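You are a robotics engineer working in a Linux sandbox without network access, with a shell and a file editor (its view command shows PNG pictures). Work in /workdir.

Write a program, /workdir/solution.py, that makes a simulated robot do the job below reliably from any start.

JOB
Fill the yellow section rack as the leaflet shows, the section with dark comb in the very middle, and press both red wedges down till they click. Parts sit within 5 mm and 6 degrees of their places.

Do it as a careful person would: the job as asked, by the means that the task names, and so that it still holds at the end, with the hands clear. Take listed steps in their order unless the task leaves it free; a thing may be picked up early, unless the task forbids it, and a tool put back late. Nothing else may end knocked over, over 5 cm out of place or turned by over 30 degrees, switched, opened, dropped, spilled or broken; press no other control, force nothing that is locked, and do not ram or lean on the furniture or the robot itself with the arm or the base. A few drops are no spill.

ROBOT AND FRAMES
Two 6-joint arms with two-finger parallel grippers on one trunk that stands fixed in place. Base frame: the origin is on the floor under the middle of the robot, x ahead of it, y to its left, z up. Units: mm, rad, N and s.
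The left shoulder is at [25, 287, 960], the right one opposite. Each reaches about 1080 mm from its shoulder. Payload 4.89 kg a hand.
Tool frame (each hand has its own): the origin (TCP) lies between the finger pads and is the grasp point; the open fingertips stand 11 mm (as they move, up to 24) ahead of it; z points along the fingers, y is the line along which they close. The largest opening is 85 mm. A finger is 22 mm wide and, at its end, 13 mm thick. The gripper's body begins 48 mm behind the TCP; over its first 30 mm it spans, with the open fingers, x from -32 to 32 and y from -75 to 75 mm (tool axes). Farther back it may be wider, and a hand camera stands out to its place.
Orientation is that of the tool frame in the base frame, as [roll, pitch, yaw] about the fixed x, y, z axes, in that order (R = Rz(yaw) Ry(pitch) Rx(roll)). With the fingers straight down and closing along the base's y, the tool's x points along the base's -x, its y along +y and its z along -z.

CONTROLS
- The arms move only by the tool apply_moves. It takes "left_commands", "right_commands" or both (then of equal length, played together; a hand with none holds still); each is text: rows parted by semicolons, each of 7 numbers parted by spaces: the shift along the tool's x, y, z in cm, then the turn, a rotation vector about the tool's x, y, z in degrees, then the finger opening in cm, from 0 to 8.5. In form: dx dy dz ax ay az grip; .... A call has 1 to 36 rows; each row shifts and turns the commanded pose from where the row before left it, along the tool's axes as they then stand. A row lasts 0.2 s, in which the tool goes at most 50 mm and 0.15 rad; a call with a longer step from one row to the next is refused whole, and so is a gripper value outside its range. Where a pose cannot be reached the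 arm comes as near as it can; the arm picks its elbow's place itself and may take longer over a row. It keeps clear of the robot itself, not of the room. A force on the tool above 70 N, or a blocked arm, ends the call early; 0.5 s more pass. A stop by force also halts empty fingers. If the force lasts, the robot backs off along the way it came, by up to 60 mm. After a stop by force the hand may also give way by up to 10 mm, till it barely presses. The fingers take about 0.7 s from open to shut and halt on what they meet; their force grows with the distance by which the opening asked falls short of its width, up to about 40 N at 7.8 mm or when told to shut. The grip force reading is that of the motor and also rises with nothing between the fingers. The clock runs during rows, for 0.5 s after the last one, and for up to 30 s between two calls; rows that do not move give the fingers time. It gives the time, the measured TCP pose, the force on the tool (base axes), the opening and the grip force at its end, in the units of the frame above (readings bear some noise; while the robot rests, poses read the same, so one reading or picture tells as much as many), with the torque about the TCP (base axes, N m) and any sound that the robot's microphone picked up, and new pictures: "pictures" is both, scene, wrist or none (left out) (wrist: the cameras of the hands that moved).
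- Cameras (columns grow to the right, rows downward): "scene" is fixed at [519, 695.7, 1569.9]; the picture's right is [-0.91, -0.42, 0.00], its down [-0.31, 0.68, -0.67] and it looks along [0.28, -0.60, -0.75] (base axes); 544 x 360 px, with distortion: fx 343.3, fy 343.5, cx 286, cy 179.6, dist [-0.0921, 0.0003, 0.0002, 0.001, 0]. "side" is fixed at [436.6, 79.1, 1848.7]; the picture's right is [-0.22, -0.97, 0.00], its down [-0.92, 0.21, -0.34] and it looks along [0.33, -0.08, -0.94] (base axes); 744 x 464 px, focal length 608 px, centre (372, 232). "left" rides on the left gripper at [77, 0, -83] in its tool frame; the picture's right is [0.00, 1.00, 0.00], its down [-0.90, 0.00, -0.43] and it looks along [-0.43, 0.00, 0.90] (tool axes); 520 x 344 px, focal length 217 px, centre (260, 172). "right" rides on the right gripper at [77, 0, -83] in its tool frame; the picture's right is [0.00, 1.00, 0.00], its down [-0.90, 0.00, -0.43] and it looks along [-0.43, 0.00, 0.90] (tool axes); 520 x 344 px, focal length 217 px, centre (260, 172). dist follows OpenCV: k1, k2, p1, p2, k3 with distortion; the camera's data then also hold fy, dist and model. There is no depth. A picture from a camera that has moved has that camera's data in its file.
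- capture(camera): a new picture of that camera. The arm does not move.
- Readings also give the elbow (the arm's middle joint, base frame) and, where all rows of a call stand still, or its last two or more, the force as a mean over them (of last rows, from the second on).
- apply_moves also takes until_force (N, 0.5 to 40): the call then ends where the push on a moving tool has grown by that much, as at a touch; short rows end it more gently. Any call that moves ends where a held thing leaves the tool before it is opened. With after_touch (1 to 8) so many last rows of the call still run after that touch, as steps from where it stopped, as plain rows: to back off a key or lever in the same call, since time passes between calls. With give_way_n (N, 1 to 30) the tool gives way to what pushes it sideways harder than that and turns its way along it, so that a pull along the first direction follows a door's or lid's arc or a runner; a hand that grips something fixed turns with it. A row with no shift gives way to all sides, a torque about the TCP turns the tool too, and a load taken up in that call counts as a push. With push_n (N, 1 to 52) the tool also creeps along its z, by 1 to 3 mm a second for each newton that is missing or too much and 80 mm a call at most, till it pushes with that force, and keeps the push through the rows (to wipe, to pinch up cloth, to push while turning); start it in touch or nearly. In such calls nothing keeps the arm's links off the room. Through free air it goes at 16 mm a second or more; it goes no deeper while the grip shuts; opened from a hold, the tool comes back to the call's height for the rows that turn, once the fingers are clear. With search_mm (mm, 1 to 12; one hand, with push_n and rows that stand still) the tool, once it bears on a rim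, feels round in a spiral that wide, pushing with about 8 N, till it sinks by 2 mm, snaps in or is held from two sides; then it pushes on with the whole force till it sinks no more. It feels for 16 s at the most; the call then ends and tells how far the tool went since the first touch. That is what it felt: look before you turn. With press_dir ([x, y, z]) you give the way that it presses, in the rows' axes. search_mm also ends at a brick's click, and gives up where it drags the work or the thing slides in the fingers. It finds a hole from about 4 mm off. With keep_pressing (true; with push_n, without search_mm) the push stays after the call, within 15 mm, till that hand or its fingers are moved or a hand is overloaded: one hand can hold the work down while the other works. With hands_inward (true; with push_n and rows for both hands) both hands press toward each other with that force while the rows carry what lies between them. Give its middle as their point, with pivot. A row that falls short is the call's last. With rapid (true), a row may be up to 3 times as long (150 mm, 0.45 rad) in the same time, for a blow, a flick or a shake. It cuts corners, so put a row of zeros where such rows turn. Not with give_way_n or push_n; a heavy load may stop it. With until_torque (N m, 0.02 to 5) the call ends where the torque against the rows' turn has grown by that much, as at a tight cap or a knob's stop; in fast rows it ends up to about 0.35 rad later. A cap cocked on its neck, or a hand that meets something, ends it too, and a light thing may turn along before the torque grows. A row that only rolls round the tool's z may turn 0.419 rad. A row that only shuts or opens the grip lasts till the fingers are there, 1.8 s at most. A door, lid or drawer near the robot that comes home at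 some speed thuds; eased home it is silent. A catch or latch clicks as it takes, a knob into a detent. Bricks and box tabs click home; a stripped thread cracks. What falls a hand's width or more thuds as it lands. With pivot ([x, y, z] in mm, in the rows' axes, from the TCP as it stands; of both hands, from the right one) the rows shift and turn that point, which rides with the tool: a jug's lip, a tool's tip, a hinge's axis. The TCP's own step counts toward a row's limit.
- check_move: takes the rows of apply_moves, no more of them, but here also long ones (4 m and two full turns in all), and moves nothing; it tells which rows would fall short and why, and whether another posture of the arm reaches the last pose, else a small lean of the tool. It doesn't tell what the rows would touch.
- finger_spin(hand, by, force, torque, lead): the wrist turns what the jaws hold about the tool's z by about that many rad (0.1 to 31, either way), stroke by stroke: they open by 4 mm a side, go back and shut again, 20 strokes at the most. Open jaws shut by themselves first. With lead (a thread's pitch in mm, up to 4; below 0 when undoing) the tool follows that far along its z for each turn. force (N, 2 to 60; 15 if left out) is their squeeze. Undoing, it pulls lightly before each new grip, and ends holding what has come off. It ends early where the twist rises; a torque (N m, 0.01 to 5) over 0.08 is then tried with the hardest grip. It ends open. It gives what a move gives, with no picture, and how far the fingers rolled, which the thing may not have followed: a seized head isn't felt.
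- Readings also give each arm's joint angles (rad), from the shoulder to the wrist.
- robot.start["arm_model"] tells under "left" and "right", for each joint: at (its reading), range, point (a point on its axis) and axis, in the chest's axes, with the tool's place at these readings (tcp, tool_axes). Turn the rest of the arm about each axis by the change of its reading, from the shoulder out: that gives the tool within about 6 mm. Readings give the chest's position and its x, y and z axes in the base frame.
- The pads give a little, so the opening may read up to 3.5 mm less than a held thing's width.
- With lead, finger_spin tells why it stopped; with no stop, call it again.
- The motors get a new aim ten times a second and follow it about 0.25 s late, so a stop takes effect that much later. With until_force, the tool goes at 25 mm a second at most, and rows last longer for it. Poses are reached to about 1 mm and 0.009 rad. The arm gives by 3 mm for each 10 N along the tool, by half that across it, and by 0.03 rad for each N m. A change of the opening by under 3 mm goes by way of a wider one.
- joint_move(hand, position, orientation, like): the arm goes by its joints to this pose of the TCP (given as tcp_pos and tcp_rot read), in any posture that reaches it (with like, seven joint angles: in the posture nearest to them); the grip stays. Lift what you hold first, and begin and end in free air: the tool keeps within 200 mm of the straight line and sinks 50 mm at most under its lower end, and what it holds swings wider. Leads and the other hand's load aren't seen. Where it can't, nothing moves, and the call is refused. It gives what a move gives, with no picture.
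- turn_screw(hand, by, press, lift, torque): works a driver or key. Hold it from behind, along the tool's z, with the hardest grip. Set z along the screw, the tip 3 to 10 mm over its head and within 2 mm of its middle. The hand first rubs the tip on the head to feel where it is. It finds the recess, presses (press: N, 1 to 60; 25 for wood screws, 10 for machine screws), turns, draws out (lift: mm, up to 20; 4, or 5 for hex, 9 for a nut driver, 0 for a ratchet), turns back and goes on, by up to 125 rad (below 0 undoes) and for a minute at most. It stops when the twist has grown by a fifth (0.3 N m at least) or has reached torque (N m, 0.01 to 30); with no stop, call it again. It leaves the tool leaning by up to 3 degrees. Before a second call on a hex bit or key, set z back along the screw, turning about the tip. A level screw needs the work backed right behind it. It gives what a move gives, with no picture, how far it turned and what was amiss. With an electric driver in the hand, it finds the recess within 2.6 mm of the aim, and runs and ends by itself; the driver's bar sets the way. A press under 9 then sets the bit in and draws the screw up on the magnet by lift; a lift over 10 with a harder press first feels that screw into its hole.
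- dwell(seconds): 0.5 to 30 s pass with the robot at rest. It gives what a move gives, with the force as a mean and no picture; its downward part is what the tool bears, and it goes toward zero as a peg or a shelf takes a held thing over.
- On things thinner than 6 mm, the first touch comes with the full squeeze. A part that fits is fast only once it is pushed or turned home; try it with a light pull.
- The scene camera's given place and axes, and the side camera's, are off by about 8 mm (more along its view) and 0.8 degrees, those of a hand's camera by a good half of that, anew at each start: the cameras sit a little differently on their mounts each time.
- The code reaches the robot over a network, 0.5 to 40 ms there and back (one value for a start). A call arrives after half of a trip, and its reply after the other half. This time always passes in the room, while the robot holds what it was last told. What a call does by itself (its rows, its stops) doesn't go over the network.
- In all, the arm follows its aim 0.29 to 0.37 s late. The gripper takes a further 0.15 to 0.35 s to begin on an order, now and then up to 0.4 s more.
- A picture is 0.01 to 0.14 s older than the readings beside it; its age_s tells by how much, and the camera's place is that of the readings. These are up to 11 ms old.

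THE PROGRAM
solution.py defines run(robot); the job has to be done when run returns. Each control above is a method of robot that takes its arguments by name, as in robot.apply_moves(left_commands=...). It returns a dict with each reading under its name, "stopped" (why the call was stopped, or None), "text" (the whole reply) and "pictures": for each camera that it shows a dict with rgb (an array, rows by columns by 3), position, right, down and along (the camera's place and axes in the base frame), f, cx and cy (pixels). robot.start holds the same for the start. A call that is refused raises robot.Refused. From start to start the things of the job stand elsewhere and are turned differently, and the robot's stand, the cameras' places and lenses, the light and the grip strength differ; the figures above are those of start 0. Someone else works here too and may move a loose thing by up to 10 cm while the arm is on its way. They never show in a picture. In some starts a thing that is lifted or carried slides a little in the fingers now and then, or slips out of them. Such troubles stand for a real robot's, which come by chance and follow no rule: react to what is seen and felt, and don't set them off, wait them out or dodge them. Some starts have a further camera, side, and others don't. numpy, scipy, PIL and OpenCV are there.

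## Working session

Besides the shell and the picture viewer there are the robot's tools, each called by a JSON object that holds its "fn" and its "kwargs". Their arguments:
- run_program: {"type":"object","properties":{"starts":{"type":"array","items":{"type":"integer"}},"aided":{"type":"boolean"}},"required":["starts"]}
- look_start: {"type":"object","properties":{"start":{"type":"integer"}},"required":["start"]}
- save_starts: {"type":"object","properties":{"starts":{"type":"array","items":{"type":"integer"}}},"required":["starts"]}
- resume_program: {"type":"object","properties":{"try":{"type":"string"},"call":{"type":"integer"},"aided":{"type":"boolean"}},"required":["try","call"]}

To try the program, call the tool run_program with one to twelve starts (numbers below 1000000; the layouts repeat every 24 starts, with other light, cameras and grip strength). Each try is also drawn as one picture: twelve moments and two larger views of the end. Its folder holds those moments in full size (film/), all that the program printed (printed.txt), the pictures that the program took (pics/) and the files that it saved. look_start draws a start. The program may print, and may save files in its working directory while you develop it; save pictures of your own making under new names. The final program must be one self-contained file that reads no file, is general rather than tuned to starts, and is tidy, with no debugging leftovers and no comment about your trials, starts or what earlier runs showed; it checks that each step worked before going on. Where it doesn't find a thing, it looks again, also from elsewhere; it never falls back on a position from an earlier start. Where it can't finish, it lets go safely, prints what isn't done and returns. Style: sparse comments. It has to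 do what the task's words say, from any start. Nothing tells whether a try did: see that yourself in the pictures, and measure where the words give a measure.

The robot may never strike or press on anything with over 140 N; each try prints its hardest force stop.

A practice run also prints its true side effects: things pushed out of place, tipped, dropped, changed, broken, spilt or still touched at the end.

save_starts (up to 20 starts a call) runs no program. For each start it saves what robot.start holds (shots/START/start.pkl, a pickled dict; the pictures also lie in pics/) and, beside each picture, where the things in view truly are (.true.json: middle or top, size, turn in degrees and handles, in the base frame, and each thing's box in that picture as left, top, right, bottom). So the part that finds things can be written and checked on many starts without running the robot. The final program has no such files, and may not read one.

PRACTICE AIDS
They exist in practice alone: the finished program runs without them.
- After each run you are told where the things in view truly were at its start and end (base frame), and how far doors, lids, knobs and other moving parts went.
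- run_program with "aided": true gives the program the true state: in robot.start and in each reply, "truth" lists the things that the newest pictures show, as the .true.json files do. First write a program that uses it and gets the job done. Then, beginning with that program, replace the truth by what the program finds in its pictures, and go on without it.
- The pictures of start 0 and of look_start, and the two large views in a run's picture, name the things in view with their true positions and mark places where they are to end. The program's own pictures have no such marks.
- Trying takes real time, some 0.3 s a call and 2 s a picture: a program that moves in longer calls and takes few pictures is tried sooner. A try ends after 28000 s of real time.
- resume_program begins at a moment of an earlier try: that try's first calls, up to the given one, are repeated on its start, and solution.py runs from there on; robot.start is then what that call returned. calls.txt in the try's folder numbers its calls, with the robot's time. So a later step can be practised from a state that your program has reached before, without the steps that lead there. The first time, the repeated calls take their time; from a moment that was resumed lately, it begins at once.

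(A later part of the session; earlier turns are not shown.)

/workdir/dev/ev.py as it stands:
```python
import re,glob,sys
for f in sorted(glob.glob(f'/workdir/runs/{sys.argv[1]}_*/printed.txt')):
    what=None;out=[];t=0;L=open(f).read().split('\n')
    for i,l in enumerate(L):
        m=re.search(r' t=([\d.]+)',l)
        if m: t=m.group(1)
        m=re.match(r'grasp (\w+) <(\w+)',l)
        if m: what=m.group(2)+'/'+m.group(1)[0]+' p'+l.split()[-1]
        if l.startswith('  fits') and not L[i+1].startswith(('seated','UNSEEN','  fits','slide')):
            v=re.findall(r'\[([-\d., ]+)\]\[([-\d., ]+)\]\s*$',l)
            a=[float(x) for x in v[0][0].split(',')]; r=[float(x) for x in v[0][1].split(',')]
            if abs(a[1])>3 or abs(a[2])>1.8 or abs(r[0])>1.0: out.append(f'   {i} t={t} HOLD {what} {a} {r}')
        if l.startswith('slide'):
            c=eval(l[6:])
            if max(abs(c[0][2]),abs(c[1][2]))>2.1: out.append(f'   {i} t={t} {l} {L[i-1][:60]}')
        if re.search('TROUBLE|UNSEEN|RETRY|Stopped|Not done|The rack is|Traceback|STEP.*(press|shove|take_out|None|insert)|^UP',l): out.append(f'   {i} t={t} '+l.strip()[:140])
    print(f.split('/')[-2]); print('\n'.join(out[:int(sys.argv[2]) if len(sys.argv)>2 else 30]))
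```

{"fn": "run_program", "kwargs": {"starts": [3,16,18,19,20,21,23,24]}}

```text
start 3: the program ran to its end; ended at 930 s after 546 calls; force stops 0; side effects: none; picture: runs/022_start3/film.png
truly, at the start (base frame, mm): section rack middle [721.0, 8.0, 789.0], turned -89.0 degrees; new section middle [659.0, 282.0, 794.0], turned -96.0 degrees; new section middle [750.0, 278.0, 794.0], turned -88.0 degrees; new section middle [845.0, 329.0, 794.0], turned -94.0 degrees; new section middle [964.0, 288.0, 794.0], turned -125.0 degrees; bait section middle [665.0, -388.0, 794.0], turned -70.0 degrees; new section middle [661.0, -241.0, 794.0], turned -81.0 degrees; new section middle [764.0, -279.0, 794.0], turned -91.0 degrees; new section middle [840.0, -273.0, 794.0], turned -95.0 degrees; new section middle [926.0, -259.0, 794.0], turned -71.0 degrees; slotted separator middle [924.0, 39.0, 790.0], turned -101.0 degrees; slotted separator middle [958.0, 33.0, 790.0], turned -101.0 degrees; follower board middle [887.0, 46.0, 791.0], turned -101.0 degrees; wedge middle [688.0, 466.0, 794.0], turned -118.0 degrees; wedge middle [737.0, 440.0, 794.0], turned -118.0 degrees; wedge block middle [712.0, 453.0, 765.0], turned -118.0 degrees
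truly, at the end (base frame, mm): section rack middle [724.0, 8.0, 789.0], turned -88.0 degrees; new section middle [786.0, 119.0, 802.0], turned -88.0 degrees; new section middle [788.0, 11.0, 802.0], turned -88.0 degrees; new section middle [733.0, 117.0, 802.0], turned -88.0 degrees; new section middle [681.0, 116.0, 802.0], turned -88.0 degrees; bait section middle [737.0, 7.0, 802.0], turned -88.0 degrees; new section middle [792.0, -98.0, 802.0], turned -88.0 degrees; new section middle [740.0, -101.0, 802.0], turned -88.0 degrees; new section middle [686.0, 8.0, 802.0], turned -88.0 degrees; new section middle [689.0, -102.0, 802.0], turned -88.0 degrees; slotted separator middle [763.0, 8.0, 793.0], turned -88.0 degrees; slotted separator middle [711.0, 6.0, 793.0], turned -88.0 degrees; follower board middle [655.0, 4.0, 793.0], turned -88.0 degrees; wedge middle [638.0, 90.0, 816.0], turned -88.0 degrees; wedge middle [644.0, -80.0, 816.0], turned -88.0 degrees; wedge block middle [712.0, 453.0, 765.0], turned -118.0 degrees

start 16: the program ran to its end; ended at 857 s after 541 calls; force stops 0; side effects: none; picture: runs/022_start16/film.png
truly, at the start (base frame, mm): section rack middle [711.0, 32.0, 789.0], turned -89.0 degrees; new section middle [676.0, 335.0, 794.0], turned -88.0 degrees; new section middle [747.0, 285.0, 794.0], turned -88.0 degrees; new section middle [830.0, 288.0, 794.0], turned -97.0 degrees; new section middle [909.0, 257.0, 794.0], turned -100.0 degrees; bait section middle [809.0, -425.0, 794.0], turned -119.0 degrees; new section middle [664.0, -275.0, 794.0], turned -96.0 degrees; new section middle [748.0, -235.0, 794.0], turned -92.0 degrees; new section middle [827.0, -226.0, 794.0], turned -85.0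 degrees; new section middle [943.0, -232.0, 794.0], turned -97.0 degrees; slotted separator middle [913.0, 12.0, 790.0], turned -84.0 degrees; slotted separator middle [947.0, 15.0, 790.0], turned -84.0 degrees; follower board middle [875.0, 8.0, 791.0], turned -84.0 degrees; wedge middle [811.0, 450.0, 794.0], turned -126.0 degrees; wedge middle [856.0, 416.0, 794.0], turned -126.0 degrees; wedge block middle [834.0, 433.0, 765.0], turned -126.0 degrees
truly, at the end (base frame, mm): section rack middle [711.0, 33.0, 789.0], turned -88.0 degrees; new section middle [772.0, 144.0, 802.0], turned -88.0 degrees; new section middle [777.0, 35.0, 802.0], turned -88.0 degrees; new section middle [721.0, 142.0, 802.0], turned -88.0 degrees; new section middle [668.0, 140.0, 802.0], turned -88.0 degrees; bait section middle [724.0, 33.0, 802.0], turned -88.0 degrees; new section middle [779.0, -73.0, 802.0], turned -88.0 degrees; new section middle [728.0, -76.0, 802.0], turned -88.0 degrees; new section middle [672.0, 32.0, 802.0], turned -88.0 degrees; new section middle [676.0, -77.0, 802.0], turned -88.0 degrees; slotted separator middle [750.0, 35.0, 793.0], turned -88.0 degrees; slotted separator middle [698.0, 32.0, 793.0], turned -88.0 degrees; follower board middle [641.0, 32.0, 793.0], turned -87.0 degrees; wedge middle [625.0, 114.0, 816.0], turned -88.0 degrees; wedge middle [631.0, -55.0, 816.0], turned -88.0 degrees; wedge block middle [834.0, 433.0, 765.0], turned -126.0 degrees

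start 18: the program ran to its end; ended at 790 s after 486 calls; force stops 0; side effects: none; picture: runs/022_start18/film.png
truly, at the start (base frame, mm): section rack middle [725.0, 34.0, 789.0], turned -94.0 degrees; new section middle [639.0, 293.0, 794.0], turned -88.0 degrees; new section middle [721.0, 292.0, 794.0], turned -85.0 degrees; new section middle [816.0, 332.0, 794.0], turned -101.0 degrees; new section middle [927.0, 327.0, 794.0], turned -89.0 degrees; bait section middle [662.0, -420.0, 794.0], turned -58.0 degrees; new section middle [668.0, -278.0, 794.0], turned -77.0 degrees; new section middle [759.0, -253.0, 794.0], turned -94.0 degrees; new section middle [831.0, -295.0, 794.0], turned -91.0 degrees; new section middle [914.0, -291.0, 794.0], turned -85.0 degrees; slotted separator middle [944.0, 44.0, 790.0], turned -87.0 degrees; slotted separator middle [979.0, 45.0, 790.0], turned -87.0 degrees; follower board middle [907.0, 42.0, 791.0], turned -87.0 degrees; wedge middle [660.0, 411.0, 794.0], turned -69.0 degrees; wedge middle [712.0, 431.0, 794.0], turned -69.0 degrees; wedge block middle [686.0, 421.0, 765.0], turned -69.0 degrees
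truly, at the end (base frame, mm): section rack middle [725.0, 35.0, 789.0], turned -94.0 degrees; new section middle [796.0, 140.0, 802.0], turned -94.0 degrees; new section middle [789.0, 31.0, 802.0], turned -94.0 degrees; new section middle [745.0, 143.0, 802.0], turned -94.0 degrees; new section middle [693.0, 146.0, 802.0], turned -94.0 degrees; bait section middle [739.0, 33.0, 802.0], turned -94.0 degrees; new section middle [783.0, -78.0, 802.0], turned -94.0 degrees; new section middle [730.0, -75.0, 802.0], turned -94.0 degrees; new section middle [686.0, 39.0, 802.0], turned -94.0 degrees; new section middle [679.0, -72.0, 802.0], turned -94.0 degrees; slotted separator middle [764.0, 33.0, 793.0], turned -94.0 degrees; slotted separator middle [711.0, 37.0, 793.0], turned -94.0 degrees; follower board middle [656.0, 40.0, 793.0], turned -94.0 degrees; wedge middle [647.0, 125.0, 816.0], turned -94.0 degrees; wedge middle [636.0, -45.0, 816.0], turned -94.0 degrees; wedge block middle [686.0, 421.0, 765.0], turned -69.0 degrees

start 19: the program ran to its end; ended at 744 s after 460 calls; force stops 0; side effects: none; picture: runs/022_start19/film.png
truly, at the start (base frame, mm): section rack middle [725.0, 12.0, 789.0], turned -86.0 degrees; new section middle [666.0, 267.0, 794.0], turned -85.0 degrees; new section middle [744.0, 332.0, 794.0], turned -96.0 degrees; new section middle [820.0, 263.0, 794.0], turned -90.0 degrees; new section middle [898.0, 289.0, 794.0], turned -89.0 degrees; bait section middle [745.0, -391.0, 794.0], turned -113.0 degrees; new section middle [641.0, -262.0, 794.0], turned -80.0 degrees; new section middle [746.0, -242.0, 794.0], turned -88.0 degrees; new section middle [814.0, -240.0, 794.0], turned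 -87.0 degrees; new section middle [956.0, -233.0, 794.0], turned -90.0 degrees; slotted separator middle [933.0, 29.0, 790.0], turned -96.0 degrees; slotted separator middle [968.0, 25.0, 790.0], turned -96.0 degrees; follower board middle [896.0, 33.0, 791.0], turned -96.0 degrees; wedge middle [825.0, 419.0, 794.0], turned -89.0 degrees; wedge middle [881.0, 421.0, 794.0], turned -89.0 degrees; wedge block middle [853.0, 420.0, 765.0], turned -89.0 degrees
truly, at the end (base frame, mm): section rack middle [725.0, 12.0, 789.0], turned -86.0 degrees; new section middle [782.0, 125.0, 802.0], turned -86.0 degrees; new section middle [790.0, 17.0, 802.0], turned -86.0 degrees; new section middle [730.0, 122.0, 802.0], turned -86.0 degrees; new section middle [679.0, 119.0, 802.0], turned -86.0 degrees; bait section middle [738.0, 12.0, 802.0], turned -86.0 degrees; new section middle [797.0, -92.0, 802.0], turned -86.0 degrees; new section middle [744.0, -96.0, 802.0], turned -86.0 degrees; new section middle [686.0, 11.0, 802.0], turned -86.0 degrees; new section middle [692.0, -100.0, 802.0], turned -86.0 degrees; slotted separator middle [764.0, 15.0, 793.0], turned -86.0 degrees; slotted separator middle [711.0, 11.0, 793.0], turned -86.0 degrees; follower board middle [654.0, 7.0, 793.0], turned -86.0 degrees; wedge middle [636.0, 91.0, 816.0], turned -86.0 degrees; wedge middle [647.0, -78.0, 816.0], turned -86.0 degrees; wedge block middle [853.0, 420.0, 765.0], turned -89.0 degrees

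start 20: the program ran to its end; ended at 767 s after 479 calls; force stops 0; side effects: none; picture: runs/022_start20/film.png
truly, at the start (base frame, mm): section rack middle [716.0, 29.0, 789.0], turned -92.0 degrees; new section middle [644.0, 296.0, 794.0], turned -88.0 degrees; new section middle [744.0, 298.0, 794.0], turned -83.0 degrees; new section middle [833.0, 284.0, 794.0], turned -83.0 degrees; new section middle [936.0, 313.0, 794.0], turned -85.0 degrees; bait section middle [768.0, -395.0, 794.0], turned -118.0 degrees; new section middle [655.0, -288.0, 794.0], turned -72.0 degrees; new section middle [750.0, -247.0, 794.0], turned -85.0 degrees; new section middle [826.0, -229.0, 794.0], turned -92.0 degrees; new section middle [913.0, -210.0, 794.0], turned -61.0 degrees; slotted separator middle [902.0, 35.0, 790.0], turned -94.0 degrees; slotted separator middle [937.0, 33.0, 790.0], turned -94.0 degrees; follower board middle [865.0, 38.0, 791.0], turned -94.0 degrees; wedge middle [662.0, 437.0, 794.0], turned -112.0 degrees; wedge middle [714.0, 416.0, 794.0], turned -112.0 degrees; wedge block middle [688.0, 427.0, 765.0], turned -112.0 degrees
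truly, at the end (base frame, mm): section rack middle [717.0, 28.0, 789.0], turned -92.0 degrees; new section middle [786.0, 135.0, 802.0], turned -92.0 degrees; new section middle [782.0, 27.0, 802.0], turned -92.0 degrees; new section middle [733.0, 136.0, 802.0], turned -92.0 degrees; new section middle [682.0, 139.0, 802.0], turned -92.0 degrees; bait section middle [728.0, 27.0, 802.0], turned -92.0 degrees; new section middle [778.0, -82.0, 802.0], turned -92.0 degrees; new section middle [726.0, -81.0, 802.0], turned -92.0 degrees; new section middle [678.0, 30.0, 802.0], turned -92.0 degrees; new section middle [674.0, -79.0, 802.0], turned -92.0 degrees; slotted separator middle [756.0, 25.0, 793.0], turned -92.0 degrees; slotted separator middle [703.0, 30.0, 793.0], turned -92.0 degrees; follower board middle [646.0, 32.0, 793.0], turned -92.0 degrees; wedge middle [637.0, 116.0, 816.0], turned -92.0 degrees; wedge middle [631.0, -54.0, 816.0], turned -92.0 degrees; wedge block middle [688.0, 427.0, 765.0], turned -112.0 degrees

start 21: the program ran to its end; ended at 704 s after 444 calls; force stops 0; side effects: none; picture: runs/022_start21/film.png
truly, at the start (base frame, mm): section rack middle [728.0, 27.0, 789.0], turned -86.0 degrees; new section middle [666.0, 299.0, 794.0], turned -83.0 degrees; new section middle [742.0, 299.0, 794.0], turned -86.0 degrees; new section middle [823.0, 284.0, 794.0], turned -92.0 degrees; new section middle [933.0, 280.0, 794.0], turned -92.0 degrees; bait section middle [748.0, -391.0, 794.0], turned -72.0 degrees; new section middle [662.0, -247.0, 794.0], turned -101.0 degrees; new section middle [755.0, -242.0, 794.0], turned -82.0 degrees; new section middle [842.0, -244.0, 794.0], turned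 -91.0 degrees; new section middle [950.0, -272.0, 794.0], turned -81.0 degrees; slotted separator middle [940.0, 24.0, 790.0], turned -78.0 degrees; slotted separator middle [974.0, 31.0, 790.0], turned -78.0 degrees; follower board middle [903.0, 16.0, 791.0], turned -78.0 degrees; wedge middle [841.0, 430.0, 794.0], turned -116.0 degrees; wedge middle [891.0, 405.0, 794.0], turned -116.0 degrees
truly, at the end (base frame, mm): section rack middle [728.0, 27.0, 789.0], turned -86.0 degrees; new section middle [785.0, 141.0, 802.0], turned -86.0 degrees; new section middle [792.0, 32.0, 802.0], turned -86.0 degrees; new section middle [732.0, 137.0, 802.0], turned -86.0 degrees; new section middle [680.0, 134.0, 802.0], turned -86.0 degrees; bait section middle [741.0, 27.0, 802.0], turned -86.0 degrees; new section middle [800.0, -77.0, 802.0], turned -87.0 degrees; new section middle [749.0, -81.0, 802.0], turned -86.0 degrees; new section middle [689.0, 25.0, 802.0], turned -86.0 degrees; new section middle [696.0, -84.0, 802.0], turned -86.0 degrees; slotted separator middle [766.0, 30.0, 793.0], turned -86.0 degrees; slotted separator middle [715.0, 25.0, 793.0], turned -86.0 degrees; follower board middle [657.0, 22.0, 793.0], turned -86.0 degrees; wedge middle [639.0, 106.0, 816.0], turned -86.0 degrees; wedge middle [650.0, -63.0, 816.0], turned -86.0 degrees; wedge block middle [866.0, 418.0, 765.0], turned -116.0 degrees

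start 23: the program ran to its end; ended at 701 s after 415 calls; force stops 0; side effects: none; picture: runs/022_start23/film.png
truly, at the start (base frame, mm): section rack middle [726.0, 13.0, 789.0], turned -89.0 degrees; new section middle [664.0, 281.0, 794.0], turned -85.0 degrees; new section middle [749.0, 275.0, 794.0], turned -104.0 degrees; new section middle [838.0, 283.0, 794.0], turned -82.0 degrees; new section middle [950.0, 304.0, 794.0], turned -91.0 degrees; bait section middle [758.0, -388.0, 794.0], turned -102.0 degrees; new section middle [655.0, -257.0, 794.0], turned -95.0 degrees; new section middle [745.0, -246.0, 794.0], turned -80.0 degrees; new section middle [826.0, -243.0, 794.0], turned -83.0 degrees; new section middle [918.0, -230.0, 794.0], turned -107.0 degrees; slotted separator middle [919.0, 16.0, 790.0], turned -98.0 degrees; slotted separator middle [954.0, 12.0, 790.0], turned -98.0 degrees; follower board middle [882.0, 22.0, 791.0], turned -98.0 degrees; wedge middle [826.0, 448.0, 794.0], turned -82.0 degrees; wedge middle [882.0, 455.0, 794.0], turned -82.0 degrees; wedge block middle [854.0, 451.0, 765.0], turned -82.0 degrees
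truly, at the end (base frame, mm): section rack middle [727.0, 14.0, 789.0], turned -89.0 degrees; new section middle [790.0, 125.0, 802.0], turned -89.0 degrees; new section middle [792.0, 17.0, 802.0], turned -89.0 degrees; new section middle [736.0, 123.0, 802.0], turned -89.0 degrees; new section middle [686.0, 122.0, 802.0], turned -89.0 degrees; bait section middle [739.0, 13.0, 802.0], turned -89.0 degrees; new section middle [795.0, -92.0, 802.0], turned -88.0 degrees; new section middle [743.0, -95.0, 802.0], turned -89.0 degrees; new section middle [688.0, 14.0, 802.0], turned -88.0 degrees; new section middle [690.0, -95.0, 802.0], turned -88.0 degrees; slotted separator middle [767.0, 16.0, 793.0], turned -89.0 degrees; slotted separator middle [714.0, 15.0, 793.0], turned -89.0 degrees; follower board middle [656.0, 14.0, 793.0], turned -89.0 degrees; wedge middle [642.0, 97.0, 816.0], turned -88.0 degrees; wedge middle [646.0, -73.0, 816.0], turned -89.0 degrees; wedge block middle [854.0, 451.0, 765.0], turned -82.0 degrees

start 24: the program ran to its end; ended at 737 s after 424 calls; force stops 0; side effects: none; picture: runs/022_start24/film.png
truly, at the start (base frame, mm): section rack middle [709.0, 12.0, 789.0], turned -91.0 degrees; new section middle [660.0, 281.0, 794.0], turned -77.0 degrees; new section middle [765.0, 263.0, 794.0], turned -89.0 degrees; new section middle [834.0, 327.0, 794.0], turned -88.0 degrees; new section middle [913.0, 256.0, 794.0], turned -105.0 degrees; bait section middle [678.0, -407.0, 794.0], turned -76.0 degrees; new section middle [671.0, -244.0, 794.0], turned -90.0 degrees; new section middle [747.0, -267.0, 794.0], turned -86.0 degrees; new section middle [843.0, -252.0, 794.0], turned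 -98.0 degrees; new section middle [959.0, -257.0, 794.0], turned -85.0 degrees; slotted separator middle [911.0, -11.0, 790.0], turned -87.0 degrees; slotted separator middle [946.0, -9.0, 790.0], turned -87.0 degrees; follower board middle [873.0, -13.0, 791.0], turned -87.0 degrees; wedge middle [673.0, 471.0, 794.0], turned -98.0 degrees; wedge middle [729.0, 463.0, 794.0], turned -98.0 degrees; wedge block middle [701.0, 467.0, 765.0], turned -98.0 degrees
truly, at the end (base frame, mm): section rack middle [710.0, 12.0, 789.0], turned -91.0 degrees; new section middle [776.0, 120.0, 802.0], turned -90.0 degrees; new section middle [775.0, 12.0, 802.0], turned -90.0 degrees; new section middle [723.0, 120.0, 802.0], turned -91.0 degrees; new section middle [672.0, 122.0, 802.0], turned -91.0 degrees; bait section middle [723.0, 10.0, 802.0], turned -91.0 degrees; new section middle [773.0, -97.0, 802.0], turned -91.0 degrees; new section middle [722.0, -98.0, 802.0], turned -91.0 degrees; new section middle [671.0, 14.0, 802.0], turned -91.0 degrees; new section middle [670.0, -96.0, 802.0], turned -91.0 degrees; slotted separator middle [749.0, 10.0, 793.0], turned -91.0 degrees; slotted separator middle [696.0, 14.0, 793.0], turned -91.0 degrees; follower board middle [640.0, 11.0, 793.0], turned -91.0 degrees; wedge middle [628.0, 98.0, 816.0], turned -91.0 degrees; wedge middle [626.0, -72.0, 816.0], turned -90.0 degrees; wedge block middle [701.0, 467.0, 765.0], turned -98.0 degrees
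```

```bash
cd /workdir; python3 dev/ev.py 022 | cut -c1-130
```

```text
022_start16
   65 t=81.6 TROUBLE the section left the fingers
   494 t=534.1 HOLD section/l p0.0 [0.2, -0.6, -7.2] [0.19, 0.18, 0.06]
   529 t=573.6 HOLD section/r p0.0 [-0.4, 0.2, -6.9] [0.0, 0.26, 0.18]
   594 t=645.4 TROUBLE the follower board left the fingers
   817 t=857.3 The rack is filled and both wedges have clicked.
022_start18
   233 t=258.1 slide [[0.1, 1.0, -3.3], [0.1, 0.8, 1.8]]   fits [(0.82)] 262 [-0.0, -0.5, -0.8][0.86, -0.0, 0.0]
   332 t=368.2 HOLD section/l p0.0 [-0.5, -0.7, -6.7] [0.22, -0.2, 0.04]
   505 t=542.1 STEP section 2 of row 3 out of place take_out 2
   695 t=750.2 HOLD wedge/l p0.0 [1.3, -0.2, 2.4] [0.23, 1.14, -0.05]
   707 t=765.2 UNSEEN wedge 0.57 106 [-83.6, -85.0, 24.5][0.0, 0.0, 0.0]
   775 t=790.5 The rack is filled and both wedges have clicked.
022_start19
   440 t=486.5 HOLD section/l p0.0 [0.4, -0.0, -1.9] [0.04, 0.38, -0.13]
   688 t=744.3 The rack is filled and both wedges have clicked.
022_start20
   710 t=767.1 The rack is filled and both wedges have clicked.
022_start21
   71 t=91.3 HOLD section/l p0.0 [-0.1, 0.2, -7.5] [-0.07, -1.05, -0.02]
   395 t=422.4 slide [[-0.1, 1.2, -2.9], [-0.1, 1.0, 2.0]]   fits [(0.79)] 235 [-0.0, -0.2, -0.5][0.83, 0.0, 0.0]
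   678 t=703.8 The rack is filled and both wedges have clicked.
022_start23
   633 t=701.2 The rack is filled and both wedges have clicked.
022_start24
   647 t=736.7 The rack is filled and both wedges have clicked.
022_start3
   271 t=306.6 HOLD section/r p0.0 [1.1, 0.8, -5.6] [-0.26, 0.01, 0.23]
   336 t=387.9 TROUBLE the separator left the fingers
   526 t=584.5 STEP section 1 of row 3 off to the side shove 2
   571 t=636.0 HOLD section/r p0.0 [1.6, -0.0, 2.5] [-0.31, 0.0, -1.15]
   599 t=669.4 HOLD section/r p0.0 [0.4, 0.2, 3.0] [0.18, -0.34, -0.3]
   704 t=778.7 TROUBLE the wedge left the fingers
   737 t=789.6 UNSEEN wedge 0.3 326 [-83.6, 85.0, 24.5][0.0, 0.0, 0.0]
   780 t=854.9 HOLD wedge/l p0.0 [2.1, 0.5, -6.6] [-0.03, -0.31, 0.28]
   815 t=895.5 HOLD wedge/l p0.0 [2.0, 0.2, -11.8] [0.19, 0.72, 0.07]
   869 t=929.7 The rack is filled and both wedges have clicked.
```

```bash
cd /workdir; ls; ls src dev; wc -l src/*; cat build.sh; cat dev/trace.py
```

```text
build.sh
dev
ov.py
pics
runs
shots
solution.py
src
src_B
src_C
start0
v
dev:
_r.py
b1.py
base.py
e1.py
e2.py
e3.py
e4.py
e5.py
e6.py
e7.py
e8.py
ed.py
eh.py
ev.py
f1.py
f2.py
f3.py
feel.sh
fit.py
g1.py
g2.py
ik.py
lay.py
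lg.py
mkres.py
mont.py
p1.pkl
s1.py
show.py
t0.py
t1.py
t2.py
t5.py
t6.py
trace.py
w1.py
w2.py
x1.py

src:
a_core.py
b_vision.py
c_hand.py
d_scene.py
e_job.py
   90 src/a_core.py
  294 src/b_vision.py
  144 src/c_hand.py
  373 src/d_scene.py
  612 src/e_job.py
 1513 total
#!/bin/bash
cd /workdir
{ cat src/a_core.py; for f in b_vision c_hand d_scene e_job; do echo; echo; cat src/$f.py; done; cat dev/trace.py; [ -n "$1" ] && cat $1; } > solution.py
python3 -c "import ast;ast.parse(open('solution.py').read())"
import pickle, os
def _f(a):
    if isinstance(a, Thing): return f"<{a.shape.name}{'*' if a.dark else ''} {_f(a.pose)} sup={a.support:.2f}/{a.seen}>"
    if isinstance(a, np.ndarray) and a.shape == (4, 4): return f"{np.round(a[:3,3],1).tolist()}{np.round(turn_of(a),2).tolist()}"
    return str(a).replace('np.float64', '')
def note(*a): print(' '.join(_f(x) for x in a), flush=True)
def trace(hand, rows, options, reply):
    p = hand.pose; n = hand.name; _S['calls'] += 1
    extra = {k: v for k, v in reply.items() if 'sound' in k or 'heard' in k}
    print(f"   [{_S['calls']} {n[0]} t={reply['clock']:.1f} n={len(rows)} {options.get('until_force') or ''} p={np.round(p[:3,3],1).tolist()} r={np.round(turn_of(p @ inv(HOME)),2).tolist()} F={reply[n+'_ft_force']} M={reply[n+'_moment']} w={hand.opening} g={reply[n+"_grasp_force"]} {(reply['stopped'] or '')[:100]} {extra or ''}]", flush=True)
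_S = dict(calls=0, n=0)
def record(scene, hand, picture):
    _S['calls'] += 1; _S['n'] += 1
    print(f"   [{_S['calls']} picture {_S['n']} {hand.name}]")
    T = scene.things() if scene.rack else []
    d = dict(pic={k: v for k, v in picture.items() if k != 'rgb'}, jpg=cv2.imencode('.png', picture['rgb'])[1], hand=hand.name, call=_S['calls'],
             hands={h.name: dict(pose=h.pose, opening=h.opening, mount=h.mount, bias=h.bias, grip=h.grip, base=h.base, hold=h.hold, held=T.index(h.held) if h.held else None) for h in scene.hands},
             things=[dict(name=t.shape.name, pose=t.pose, dark=t.dark, seat=t.seat, kind='placed' if t in scene.placed else 'loose' if t in scene.loose else '') for t in T])
    with open('log.pkl', 'ab') as f: pickle.dump(d, f)
```

```bash
cd /workdir; cat src/a_core.py src/b_vision.py
```

```text
"""Fill the section rack: three rows of sections, two separators, the follower board, two wedges."""
import itertools

import cv2
import numpy as np
from scipy.spatial.transform import Rotation

TABLE = 740.0
UP = np.array([0.0, 0.0, 1.0])


class Trouble(Exception):
    """A step did not go as planned."""


class Slipped(Trouble):
    """The thing has left the fingers."""


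class GivenUp(Exception):
    """The job cannot be finished."""


# ---------------------------------------------------------------- geometry

def frame(at=(0, 0, 0), turn=(0, 0, 0)):
    """A 4x4 pose from a position and a rotation vector in degrees."""
    pose = np.eye(4)
    pose[:3, :3] = Rotation.from_rotvec(np.radians(turn)).as_matrix()
    pose[:3, 3] = at
    return pose


def tool(at, heading=180.0, pitch=0.0):
    """Fingers down, the camera toward `heading`; a positive pitch raises the camera."""
    return frame(at, (0, 0, heading)) @ frame(turn=(180, 0, 0)) @ frame(turn=(0, pitch, 0))


def inv(pose):
    return np.linalg.inv(pose)


def carry(pose, points):
    return np.asarray(points, float) @ pose[:3, :3].T + pose[:3, 3]


def turn_of(pose):
    return np.degrees(Rotation.from_matrix(pose[:3, :3]).as_rotvec())


def yaw_of(pose):
    return np.degrees(np.arctan2(pose[1, 0], pose[0, 0]))


def tilt_of(pose):
    return np.degrees(np.arccos(np.clip(pose[2, 2], -1, 1)))


def shifted(pose, by):
    return frame(by) @ pose


def norm(vector):
    return float(np.linalg.norm(vector))


def box(xs, ys, zs):
    return np.sort(np.array([xs, ys, zs], float), axis=1).T


def ring(points):
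    return list(zip(points, points[1:] + points[:1]))


def rectangle(xs, ys, z=0):
    return ring([(xs[0], ys[0], z), (xs[1], ys[0], z), (xs[1], ys[1], z), (xs[0], ys[1], z)])


def blocked(origin, points, solids):
    """Which lines of sight pass through one of the (pose, boxes) solids."""
    hit = np.zeros(len(points), bool)
    for pose, boxes in solids:
        eye = carry(inv(pose), origin)
        rays = carry(inv(pose), points) - eye
        scale = 1 / np.where(abs(rays) < 1e-9, 1e-9, rays)
        for low, high in boxes:
            a, b = (low + 0.3 - eye) * scale, (high - 0.3 - eye) * scale
            enter, leave = np.minimum(a, b).max(1), np.maximum(a, b).min(1)
            hit |= (enter < leave) & (enter < 1) & (leave > 0)
    return hit
# ---------------------------------------------------------------- shapes
# Each shape has its origin in the middle of its top, x across it and y along it.

class Shape:
    """The outline runs counter-clockwise round the top; `tint` is a colour mix in which that stands out."""

    def __init__(self, name, size, top, tint, outline, others, boxes, spacing):
        self.name, self.size, self.top = name, np.array(size, float), top
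        self.tint = np.array(tint, np.float32) / norm(tint)
        self.grip_width, self.kind = size[0], self
        self.outline, self.boxes = np.array(outline, float), boxes
        self.points, self.tangents = self.sample(outline + others, spacing)
        self.on_outline = np.arange(len(self.points)) < len(self.sample(outline, spacing)[0])

    @staticmethod
    def sample(edges, spacing):
        points, tangents = [], []
        for a, b in np.array(edges, float):
            length = norm(b - a)
            count = max(1, int(length / spacing))
            points += [a + (b - a) * (1 + (length - 2) * (i + 0.5) / count) / length for i in range(count)]
            tangents += [(b - a) / length] * count
        return np.array(points), np.array(tangents)


def uprights(x, y, low, high):
    return [((a * x, b * y, low), (a * x, b * y, high)) for a in (-1, 1) for b in (-1, 1)]


def section_shape():
    half = [(23.5, -54), (23.5, -40), (20.7, -40), (20.7, 40), (23.5, 40), (23.5, 54)]
    outline = ring([(x, y, 0) for x, y in half] + [(-x, -y, 0) for x, y in half])
    others = uprights(23.5, 54, -108, 0) + [((-23.5, y, -108), (23.5, y, -108)) for y in (-54, 54)]
    boxes = [box((-20.7, 20.7), (-54, 54), (-3, 0)), box((-2, 2), (-54, 54), (-108, 0)),
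             box((-23.5, 23.5), (51, 54), (-108, 0)), box((-23.5, 23.5), (-54, -51), (-108, 0))]
    return Shape('section', (47, 108, 108), TABLE + 108, (1, 0.5, 0.5), outline, others, boxes, 3)


def flat_section_shape():
    """A section that lies on its face, with its notched bars across x."""
    outline = []
    for side, way in ((54, 1), (51, -1)):
        half = [(side, y, z) for y, z in ((-side, 0), (-40, 0), (-40, -2.8), (40, -2.8), (40, 0), (side, 0))]
        outline += ring((half + [(-x, -y, z) for x, y, z in half])[::way])
    others = uprights(54, 54, -47, 0) + [((-54, y, -47), (54, y, -47)) for y in (-54, 54)]
    boxes = [box((-54, 54), (-54, 54), (-44, -2.8))] + [box((-54, 54), (s * 51, s * 54), (-47, 0)) for s in (-1, 1)]
    return Shape('fallen section', (108, 108, 47), TABLE + 47, (1, 0.7, 0.7), outline, others, boxes, 3)


def board_shape(name, thick, long, high, top, tint):
    x, y = thick / 2, long / 2
    others = uprights(x, y, -high, 0) + rectangle((-x, x), (-y, y), -high)
    return Shape(name, (thick, long, high), top, tint, rectangle((-x, x), (-y, y)), others,
                 [box((-x, x), (-y, y), (-high, 0))], 4)


def wedge_shape():
    others = rectangle((-5.5, 5.5), (-23, 23), -24.5) + uprights(5.5, 23, -24.5, 0) + uprights(5.3, 14.8, -74, -24.5)
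    others += [((a * 5.3, b * 14.8, -74), (a * 2.3, b * 11.3, -96)) for a in (-1, 1) for b in (-1, 1)]
    others += rectangle((-2.3, 2.3), (-11.3, 11.3), -96)
    boxes = [box((-5.5, 5.5), (-23, 23), (-24.5, 0)), box((-5.3, 5.3), (-14.8, 14.8), (-74, -23)),
             box((-2.3, 2.3), (-11.3, 11.3), (-96, -73))]
    return Shape('wedge', (11, 46, 96), TABLE + 102, (1, -0.7, 0), rectangle((-5.5, 5.5), (-23, 23)), others, boxes, 2)


def flat_wedge_shape():
    """A wedge that lies on its face, with its head toward x."""
    half = [(-48, -11.3, -3.2), (-26, -14.8, 0), (23.5, -14.8, 0), (23.5, -23, 0), (48, -23, 0)]
    outline = ring(half + [(x, -y, z) for x, y, z in half[::-1]])
    others = [((*a[:2], -11 - a[2]), (*b[:2], -11 - b[2])) for a, b in outline]
    boxes = [box((23.5, 48), (-23, 23), (-11, 0)), box((-26, 24), (-14.8, 14.8), (-11, 0)),
             box((-48, -25), (-11.3, 11.3), (-7.8, -3.2))]
    return Shape('fallen wedge', (96, 46, 11), TABLE + 11, WEDGE.tint, outline, others, boxes, 2)


def rack_shape():
    outline = rectangle((-101.5, 101.5), (-175.5, 175.5)) + rectangle((89.5, -89.5), (-163.5, 163.5))
    boxes = [box((s * 89.5, s * 101.5), (-175.5, 175.5), (-98, 0)) for s in (-1, 1)]
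    boxes += [box((-101.5, 101.5), (s * 163.5, s * 175.5), (-98, 0)) for s in (-1, 1)]
    others = []
    for y in (-106.5, -63.5, 63.5, 106.5):
        others += rectangle((-89.5, -78), (y - 6, y + 6))[:3]
        boxes.append(box((-90, -78), (y - 6, y + 6), (-98, 0)))
    return Shape('rack', (203, 351, 98), TABLE + 98, (0.6, 0.5, -1), outline, others, boxes, 4)


SECTION, WEDGE, RACK = section_shape(), wedge_shape(), rack_shape()
SEPARATOR = board_shape('separator', 3, 337, 89, TABLE + 95, (1, -0.2, 0))
FOLLOWER = board_shape('follower board', 12, 323, 90, TABLE + 96, (1, 0.5, 0))
FLAT_SECTION, FLAT_WEDGE = flat_section_shape(), flat_wedge_shape()
FLAT_SECTION.kind, FLAT_WEDGE.kind = SECTION, WEDGE
SECTION.grip_width, FLAT_SECTION.grip_width, WEDGE.grip_width, FLAT_WEDGE.grip_width = 43, 3, 46, 46

# How far a fit may move a thing: along and about its own x, y, z, in mm and degrees.
STANDING = (30, 30, 0, 0, 0, 10)
LEANING = (30, 30, 0, 0, 2, 10)
FALLEN = (30, 30, 3, 2, 2, 10)


class Thing:
    def __init__(self, shape, pose):
        self.shape, self.pose, self.home = shape, pose, pose
        self.support, self.seen = 0.0, 0
        self.dark = False
        self.seat = None

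    @property
    def at(self):
        return self.pose[:3, 3]

    @property
    def fallen(self):
        return self.shape.kind is not self.shape

    def solid(self):
        return self.pose, self.shape.boxes


# ---------------------------------------------------------------- vision

class View:
    """A picture of a hand's camera, with the grippers masked out."""

    def __init__(self, picture, hand, hands):
        self.hand, self.f = hand, picture['f']
        self.centre = np.array([picture['cx'], picture['cy']]) - 0.5
        self.image = cv2.GaussianBlur(np.asarray(picture['rgb'], np.float32), (0, 0), 0.6)
        u, _, v = np.linalg.svd(np.array([picture['right'], picture['down'], picture['along']], float).T)
        self.given = frame(picture['position'])
        self.given[:3, :3] = u @ v
        self.grippers = [(shifted(h.pose, -h.bias), gripper_boxes(h.opening, camera=h is not hand)) for h in hands]
        self.mask()

    def mask(self):
        height, width = self.image.shape[:2]
        pixels = np.stack(np.meshgrid(np.arange(1.5, width, 4), np.arange(1.5, height, 4)), -1)
        rays = np.dstack([(pixels - self.centre) / self.f, np.ones(pixels.shape[:2])]).reshape(-1, 3)
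        camera = self.given @ self.hand.mount
        covered = blocked(camera[:3, 3], carry(camera, rays * 900), self.grippers).reshape(pixels.shape[:2])
        self.clear = cv2.resize((~covered).astype(np.float32), (width, height), interpolation=cv2.INTER_NEAREST)
        self.clear = cv2.erode(self.clear, np.ones((5, 5)), borderType=cv2.BORDER_CONSTANT, borderValue=0)

    @property
    def camera(self):
        return shifted(self.given @ self.hand.mount, self.hand.bias)

    def project(self, points):
        local = carry(inv(self.camera), points)
        pixels = self.centre + self.f * local[..., :2] / np.maximum(local[..., 2:], 1)
        return np.where(local[..., 2:] > 20, pixels, -99), local

    def read(self, image, pixels):
        maps = np.clip(pixels, -99, 9999).astype(np.float32)
        return cv2.remap(image, maps[..., 0], maps[..., 1], cv2.INTER_LINEAR)

    def shows(self, points, solids):
        pixels, _ = self.project(points)
        shown = self.read(self.clear, pixels[None])[0] > 0.9
        shown[shown] = ~blocked(self.camera[:3, 3], points[shown], solids)
        return shown

    def colours(self, points, solids):
        shown = self.shows(points, solids)
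        return self.read(self.image, self.project(points)[0][None])[0][shown]

    def edges(self, thing, solids, radius):
        """Looks for each edge point of a thing along its normal; also counts the points in view."""
        points = carry(thing.pose, thing.shape.points)
        pixels, _ = self.project(points)
        along = self.project(points + thing.shape.tangents @ thing.pose[:3, :3].T)[0] - pixels
        scale = np.linalg.norm(along, axis=1)
        index = np.flatnonzero(self.shows(points, solids) & (scale > 0.25))
        if not len(index):
            return index, pixels[index], pixels[index], 0
        pixels, along = pixels[index], along[index] / scale[index, None]
        normals = along[:, ::-1] * (1, -1)
        steps = np.arange(-radius - 1.5, radius + 1.6, 0.5)
        line = pixels[:, None] + steps[:, None] * normals[:, None]
        profile = sum(self.read(self.image, line + k * along[:, None]) for k in (-1.5, 0, 1.5)) / 3
        change = profile[:, 4:] - profile[:, :-4]
        slope = np.linalg.norm(change, axis=2)
        before, here, after, steps = slope[:, :-2], slope[:, 1:-1], slope[:, 2:], steps[3:-3]
        peaks = (here >= before) & (here > after) & (here > 9)
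        inverse = thing.shape.on_outline[index, None] & (change[:, 1:-1] @ thing.shape.tint < 0)
        merit = peaks * np.sqrt(here) * np.exp(-0.5 * (steps / radius) ** 2) * np.where(inverse, 0.2, 1)
        if radius > 3:
            peaks &= ~inverse
            merit *= peaks
        best = np.arange(len(index)), merit.argmax(1)
        bend = np.minimum(before[best] - 2 * here[best] + after[best], -1e-6)
        offset = steps[best[1]] + 0.25 * (before[best] - after[best]) / bend
        found = peaks.any(1)
        return index[found], (pixels + offset[:, None] * normals)[found], normals[found], len(index)


def residuals(view, thing, index, pixels, normals):
    """Misses in pixels, and their slopes for the thing's pose and the camera's."""
    body = thing.shape.points[index]
    now, local = view.project(carry(thing.pose, body))
    flat = local[:, :2] / local[:, 2:]
    slope = np.column_stack([normals, -(normals * flat).sum(1)]) * view.f / local[:, 2:]
    own = slope @ (view.camera[:3, :3].T @ thing.pose[:3, :3])
    return (((pixels - now) * normals).sum(1), np.hstack([own, np.radians(np.cross(body, own))]),
            np.hstack([-slope, np.radians(np.cross(slope, local))]))


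def fit(freedom, views, others=(), radii=(6, 4, 2.5, 1.5), mounts=()):
    """Moves things ({thing: freedom}), and the mounts of some hands' cameras, onto the edges in the views."""
    things = list(freedom)
    slots = {item: slice(6 * i, 6 * i + 6) for i, item in enumerate(things + list(mounts))}
    spread = np.concatenate([freedom[t] for t in things] + [(3, 3, 6, 0.4, 0.4, 0.4)] * len(mounts))
    prior = np.diag(1 / np.maximum(spread, 1e-5) ** 2)
    moved = np.zeros(len(spread))
    for radius in radii:
        solids = [t.solid() for t in things] + [t.solid() for t in others if t not in freedom]
        matches = [(v, t, v.edges(t, solids, radius)) for v in views for t in things]
        for _ in range(3):
            matrix, vector = prior.copy(), -prior @ moved
            for view, thing, (index, pixels, normals, _) in matches:
                if not len(index):
                    continue
                miss, by_thing, by_camera = residuals(view, thing, index, pixels, normals)
                rows = np.zeros((len(index), len(spread)))
                rows[:, slots[thing]] = by_thing
                if view.hand in slots:
                    rows[:, slots[view.hand]] = by_camera
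                weight = 1 / (1 + (miss / max(0.35, radius / 5)) ** 2)
                matrix += rows.T @ (rows * weight[:, None])
                vector += rows.T @ (miss * weight)
            step = np.linalg.solve(matrix, vector)
            moved += step
            for thing in things:
                thing.pose = thing.pose @ frame(*step[slots[thing]].reshape(2, 3))
            for hand in mounts:
                hand.mount = hand.mount @ frame(*step[slots[hand]].reshape(2, 3))
    for thing in things:
        own = [(v, m) for v, t, m in matches if t is thing]
        thing.seen = sum(m[3] for _, m in own)
        hits = sum((abs(residuals(v, thing, *m[:3])[0]) < 0.6 + 0.4 * v.f / norm(v.camera[:3, 3] - thing.at)).sum()
                   for v, m in own if len(m[0]))
        thing.support = hits / max(thing.seen, 20)


def best_fit(thing, guesses, freedom, views, others, enough, radii=(5, 3.5, 2.5, 1.5)):
    """Fits a thing from where it is thought to be and, unless that is good enough, from guesses around."""
    start, results = thing.pose, []
    for guess in [np.eye(4)] + guesses:
        thing.pose = start @ guess
        fit({thing: freedom}, views, others, radii)
        results.append((thing.support + 0.08 * (not results), thing.support, thing.seen, thing.pose))
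        if thing.support > enough:
            break
    _, thing.support, thing.seen, thing.pose = max(results, key=lambda result: result[0])
    note('  fits', [round(r[1], 2) for r in results], thing.seen, inv(start) @ thing.pose)


def search(outline, tint, views, plane, span, angles, count=1, solids=(), grain=2.0):
    """Best places of a flat outline in the xy plane of `plane`, as (score, pose)."""
    margin = np.linalg.norm(outline, axis=2).max() + 4
    xs, ys = (np.arange(-s - margin, s + margin, grain) for s in span)
    grid = carry(plane, np.stack(np.meshgrid(xs, ys, 0, indexing='ij'), -1)[:, :, 0])
    field, cover = np.zeros(grid.shape[:2] + (2,), np.float32), np.zeros(grid.shape[:2], np.float32)
    for view in views:
        pixels, local = view.project(grid)
        shown = view.read(view.clear, pixels) * (local[..., 2] < 520)
        if solids:
            shown *= ~blocked(view.camera[:3, 3], grid.reshape(-1, 3), solids).reshape(shown.shape)
        flat = cv2.GaussianBlur(view.read(view.image @ tint, pixels), (0, 0), 0.8)
        slope = np.dstack(np.gradient(flat))
        field += slope * (shown / np.sqrt((slope ** 2).sum(2) + 16))[..., None]
        cover += shown
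    field /= np.maximum(cover, 1)[..., None]
    points, tangents = Shape.sample(outline, grain)
    across = abs(tangents[:, 0]) > 0.7
    inward = np.cross(UP, tangents) * np.where(across, 0.35 / across.sum(), 0.65 / (~across).sum())[:, None]
    half = int(margin / grain)
    best, best_angle = np.zeros(cover.shape, np.float32), np.zeros(cover.shape)
    for angle in angles:
        turn = frame(turn=(0, 0, angle))
        cells = np.round(carry(turn, points)[:, :2] / grain).astype(int) + half
        kernel = np.zeros((2 * half + 1, 2 * half + 1, 2), np.float32)
        np.add.at(kernel, tuple(cells.T), carry(turn, inward)[:, :2])
        score = sum(cv2.filter2D(field[..., k], -1, kernel[..., k], borderType=cv2.BORDER_CONSTANT) for k in (0, 1))
        best_angle[score > best] = angle
        best = np.maximum(best, score)
    best[abs(xs) > span[0]] = 0
    best[:, abs(ys) > span[1]] = 0
    places = []
    for _ in range(count):
        i, j = np.unravel_index(best.argmax(), best.shape)
        places.append((float(best[i, j]), plane @ frame((xs[i], ys[j], 0), (0, 0, best_angle[i, j]))))
        near = abs(carry(inv(places[-1][1]), grid))
        best[(near[..., 0] < 14) & (near[..., 1] < 1.6 * outline[..., 1].max())] = 0
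    return places
```

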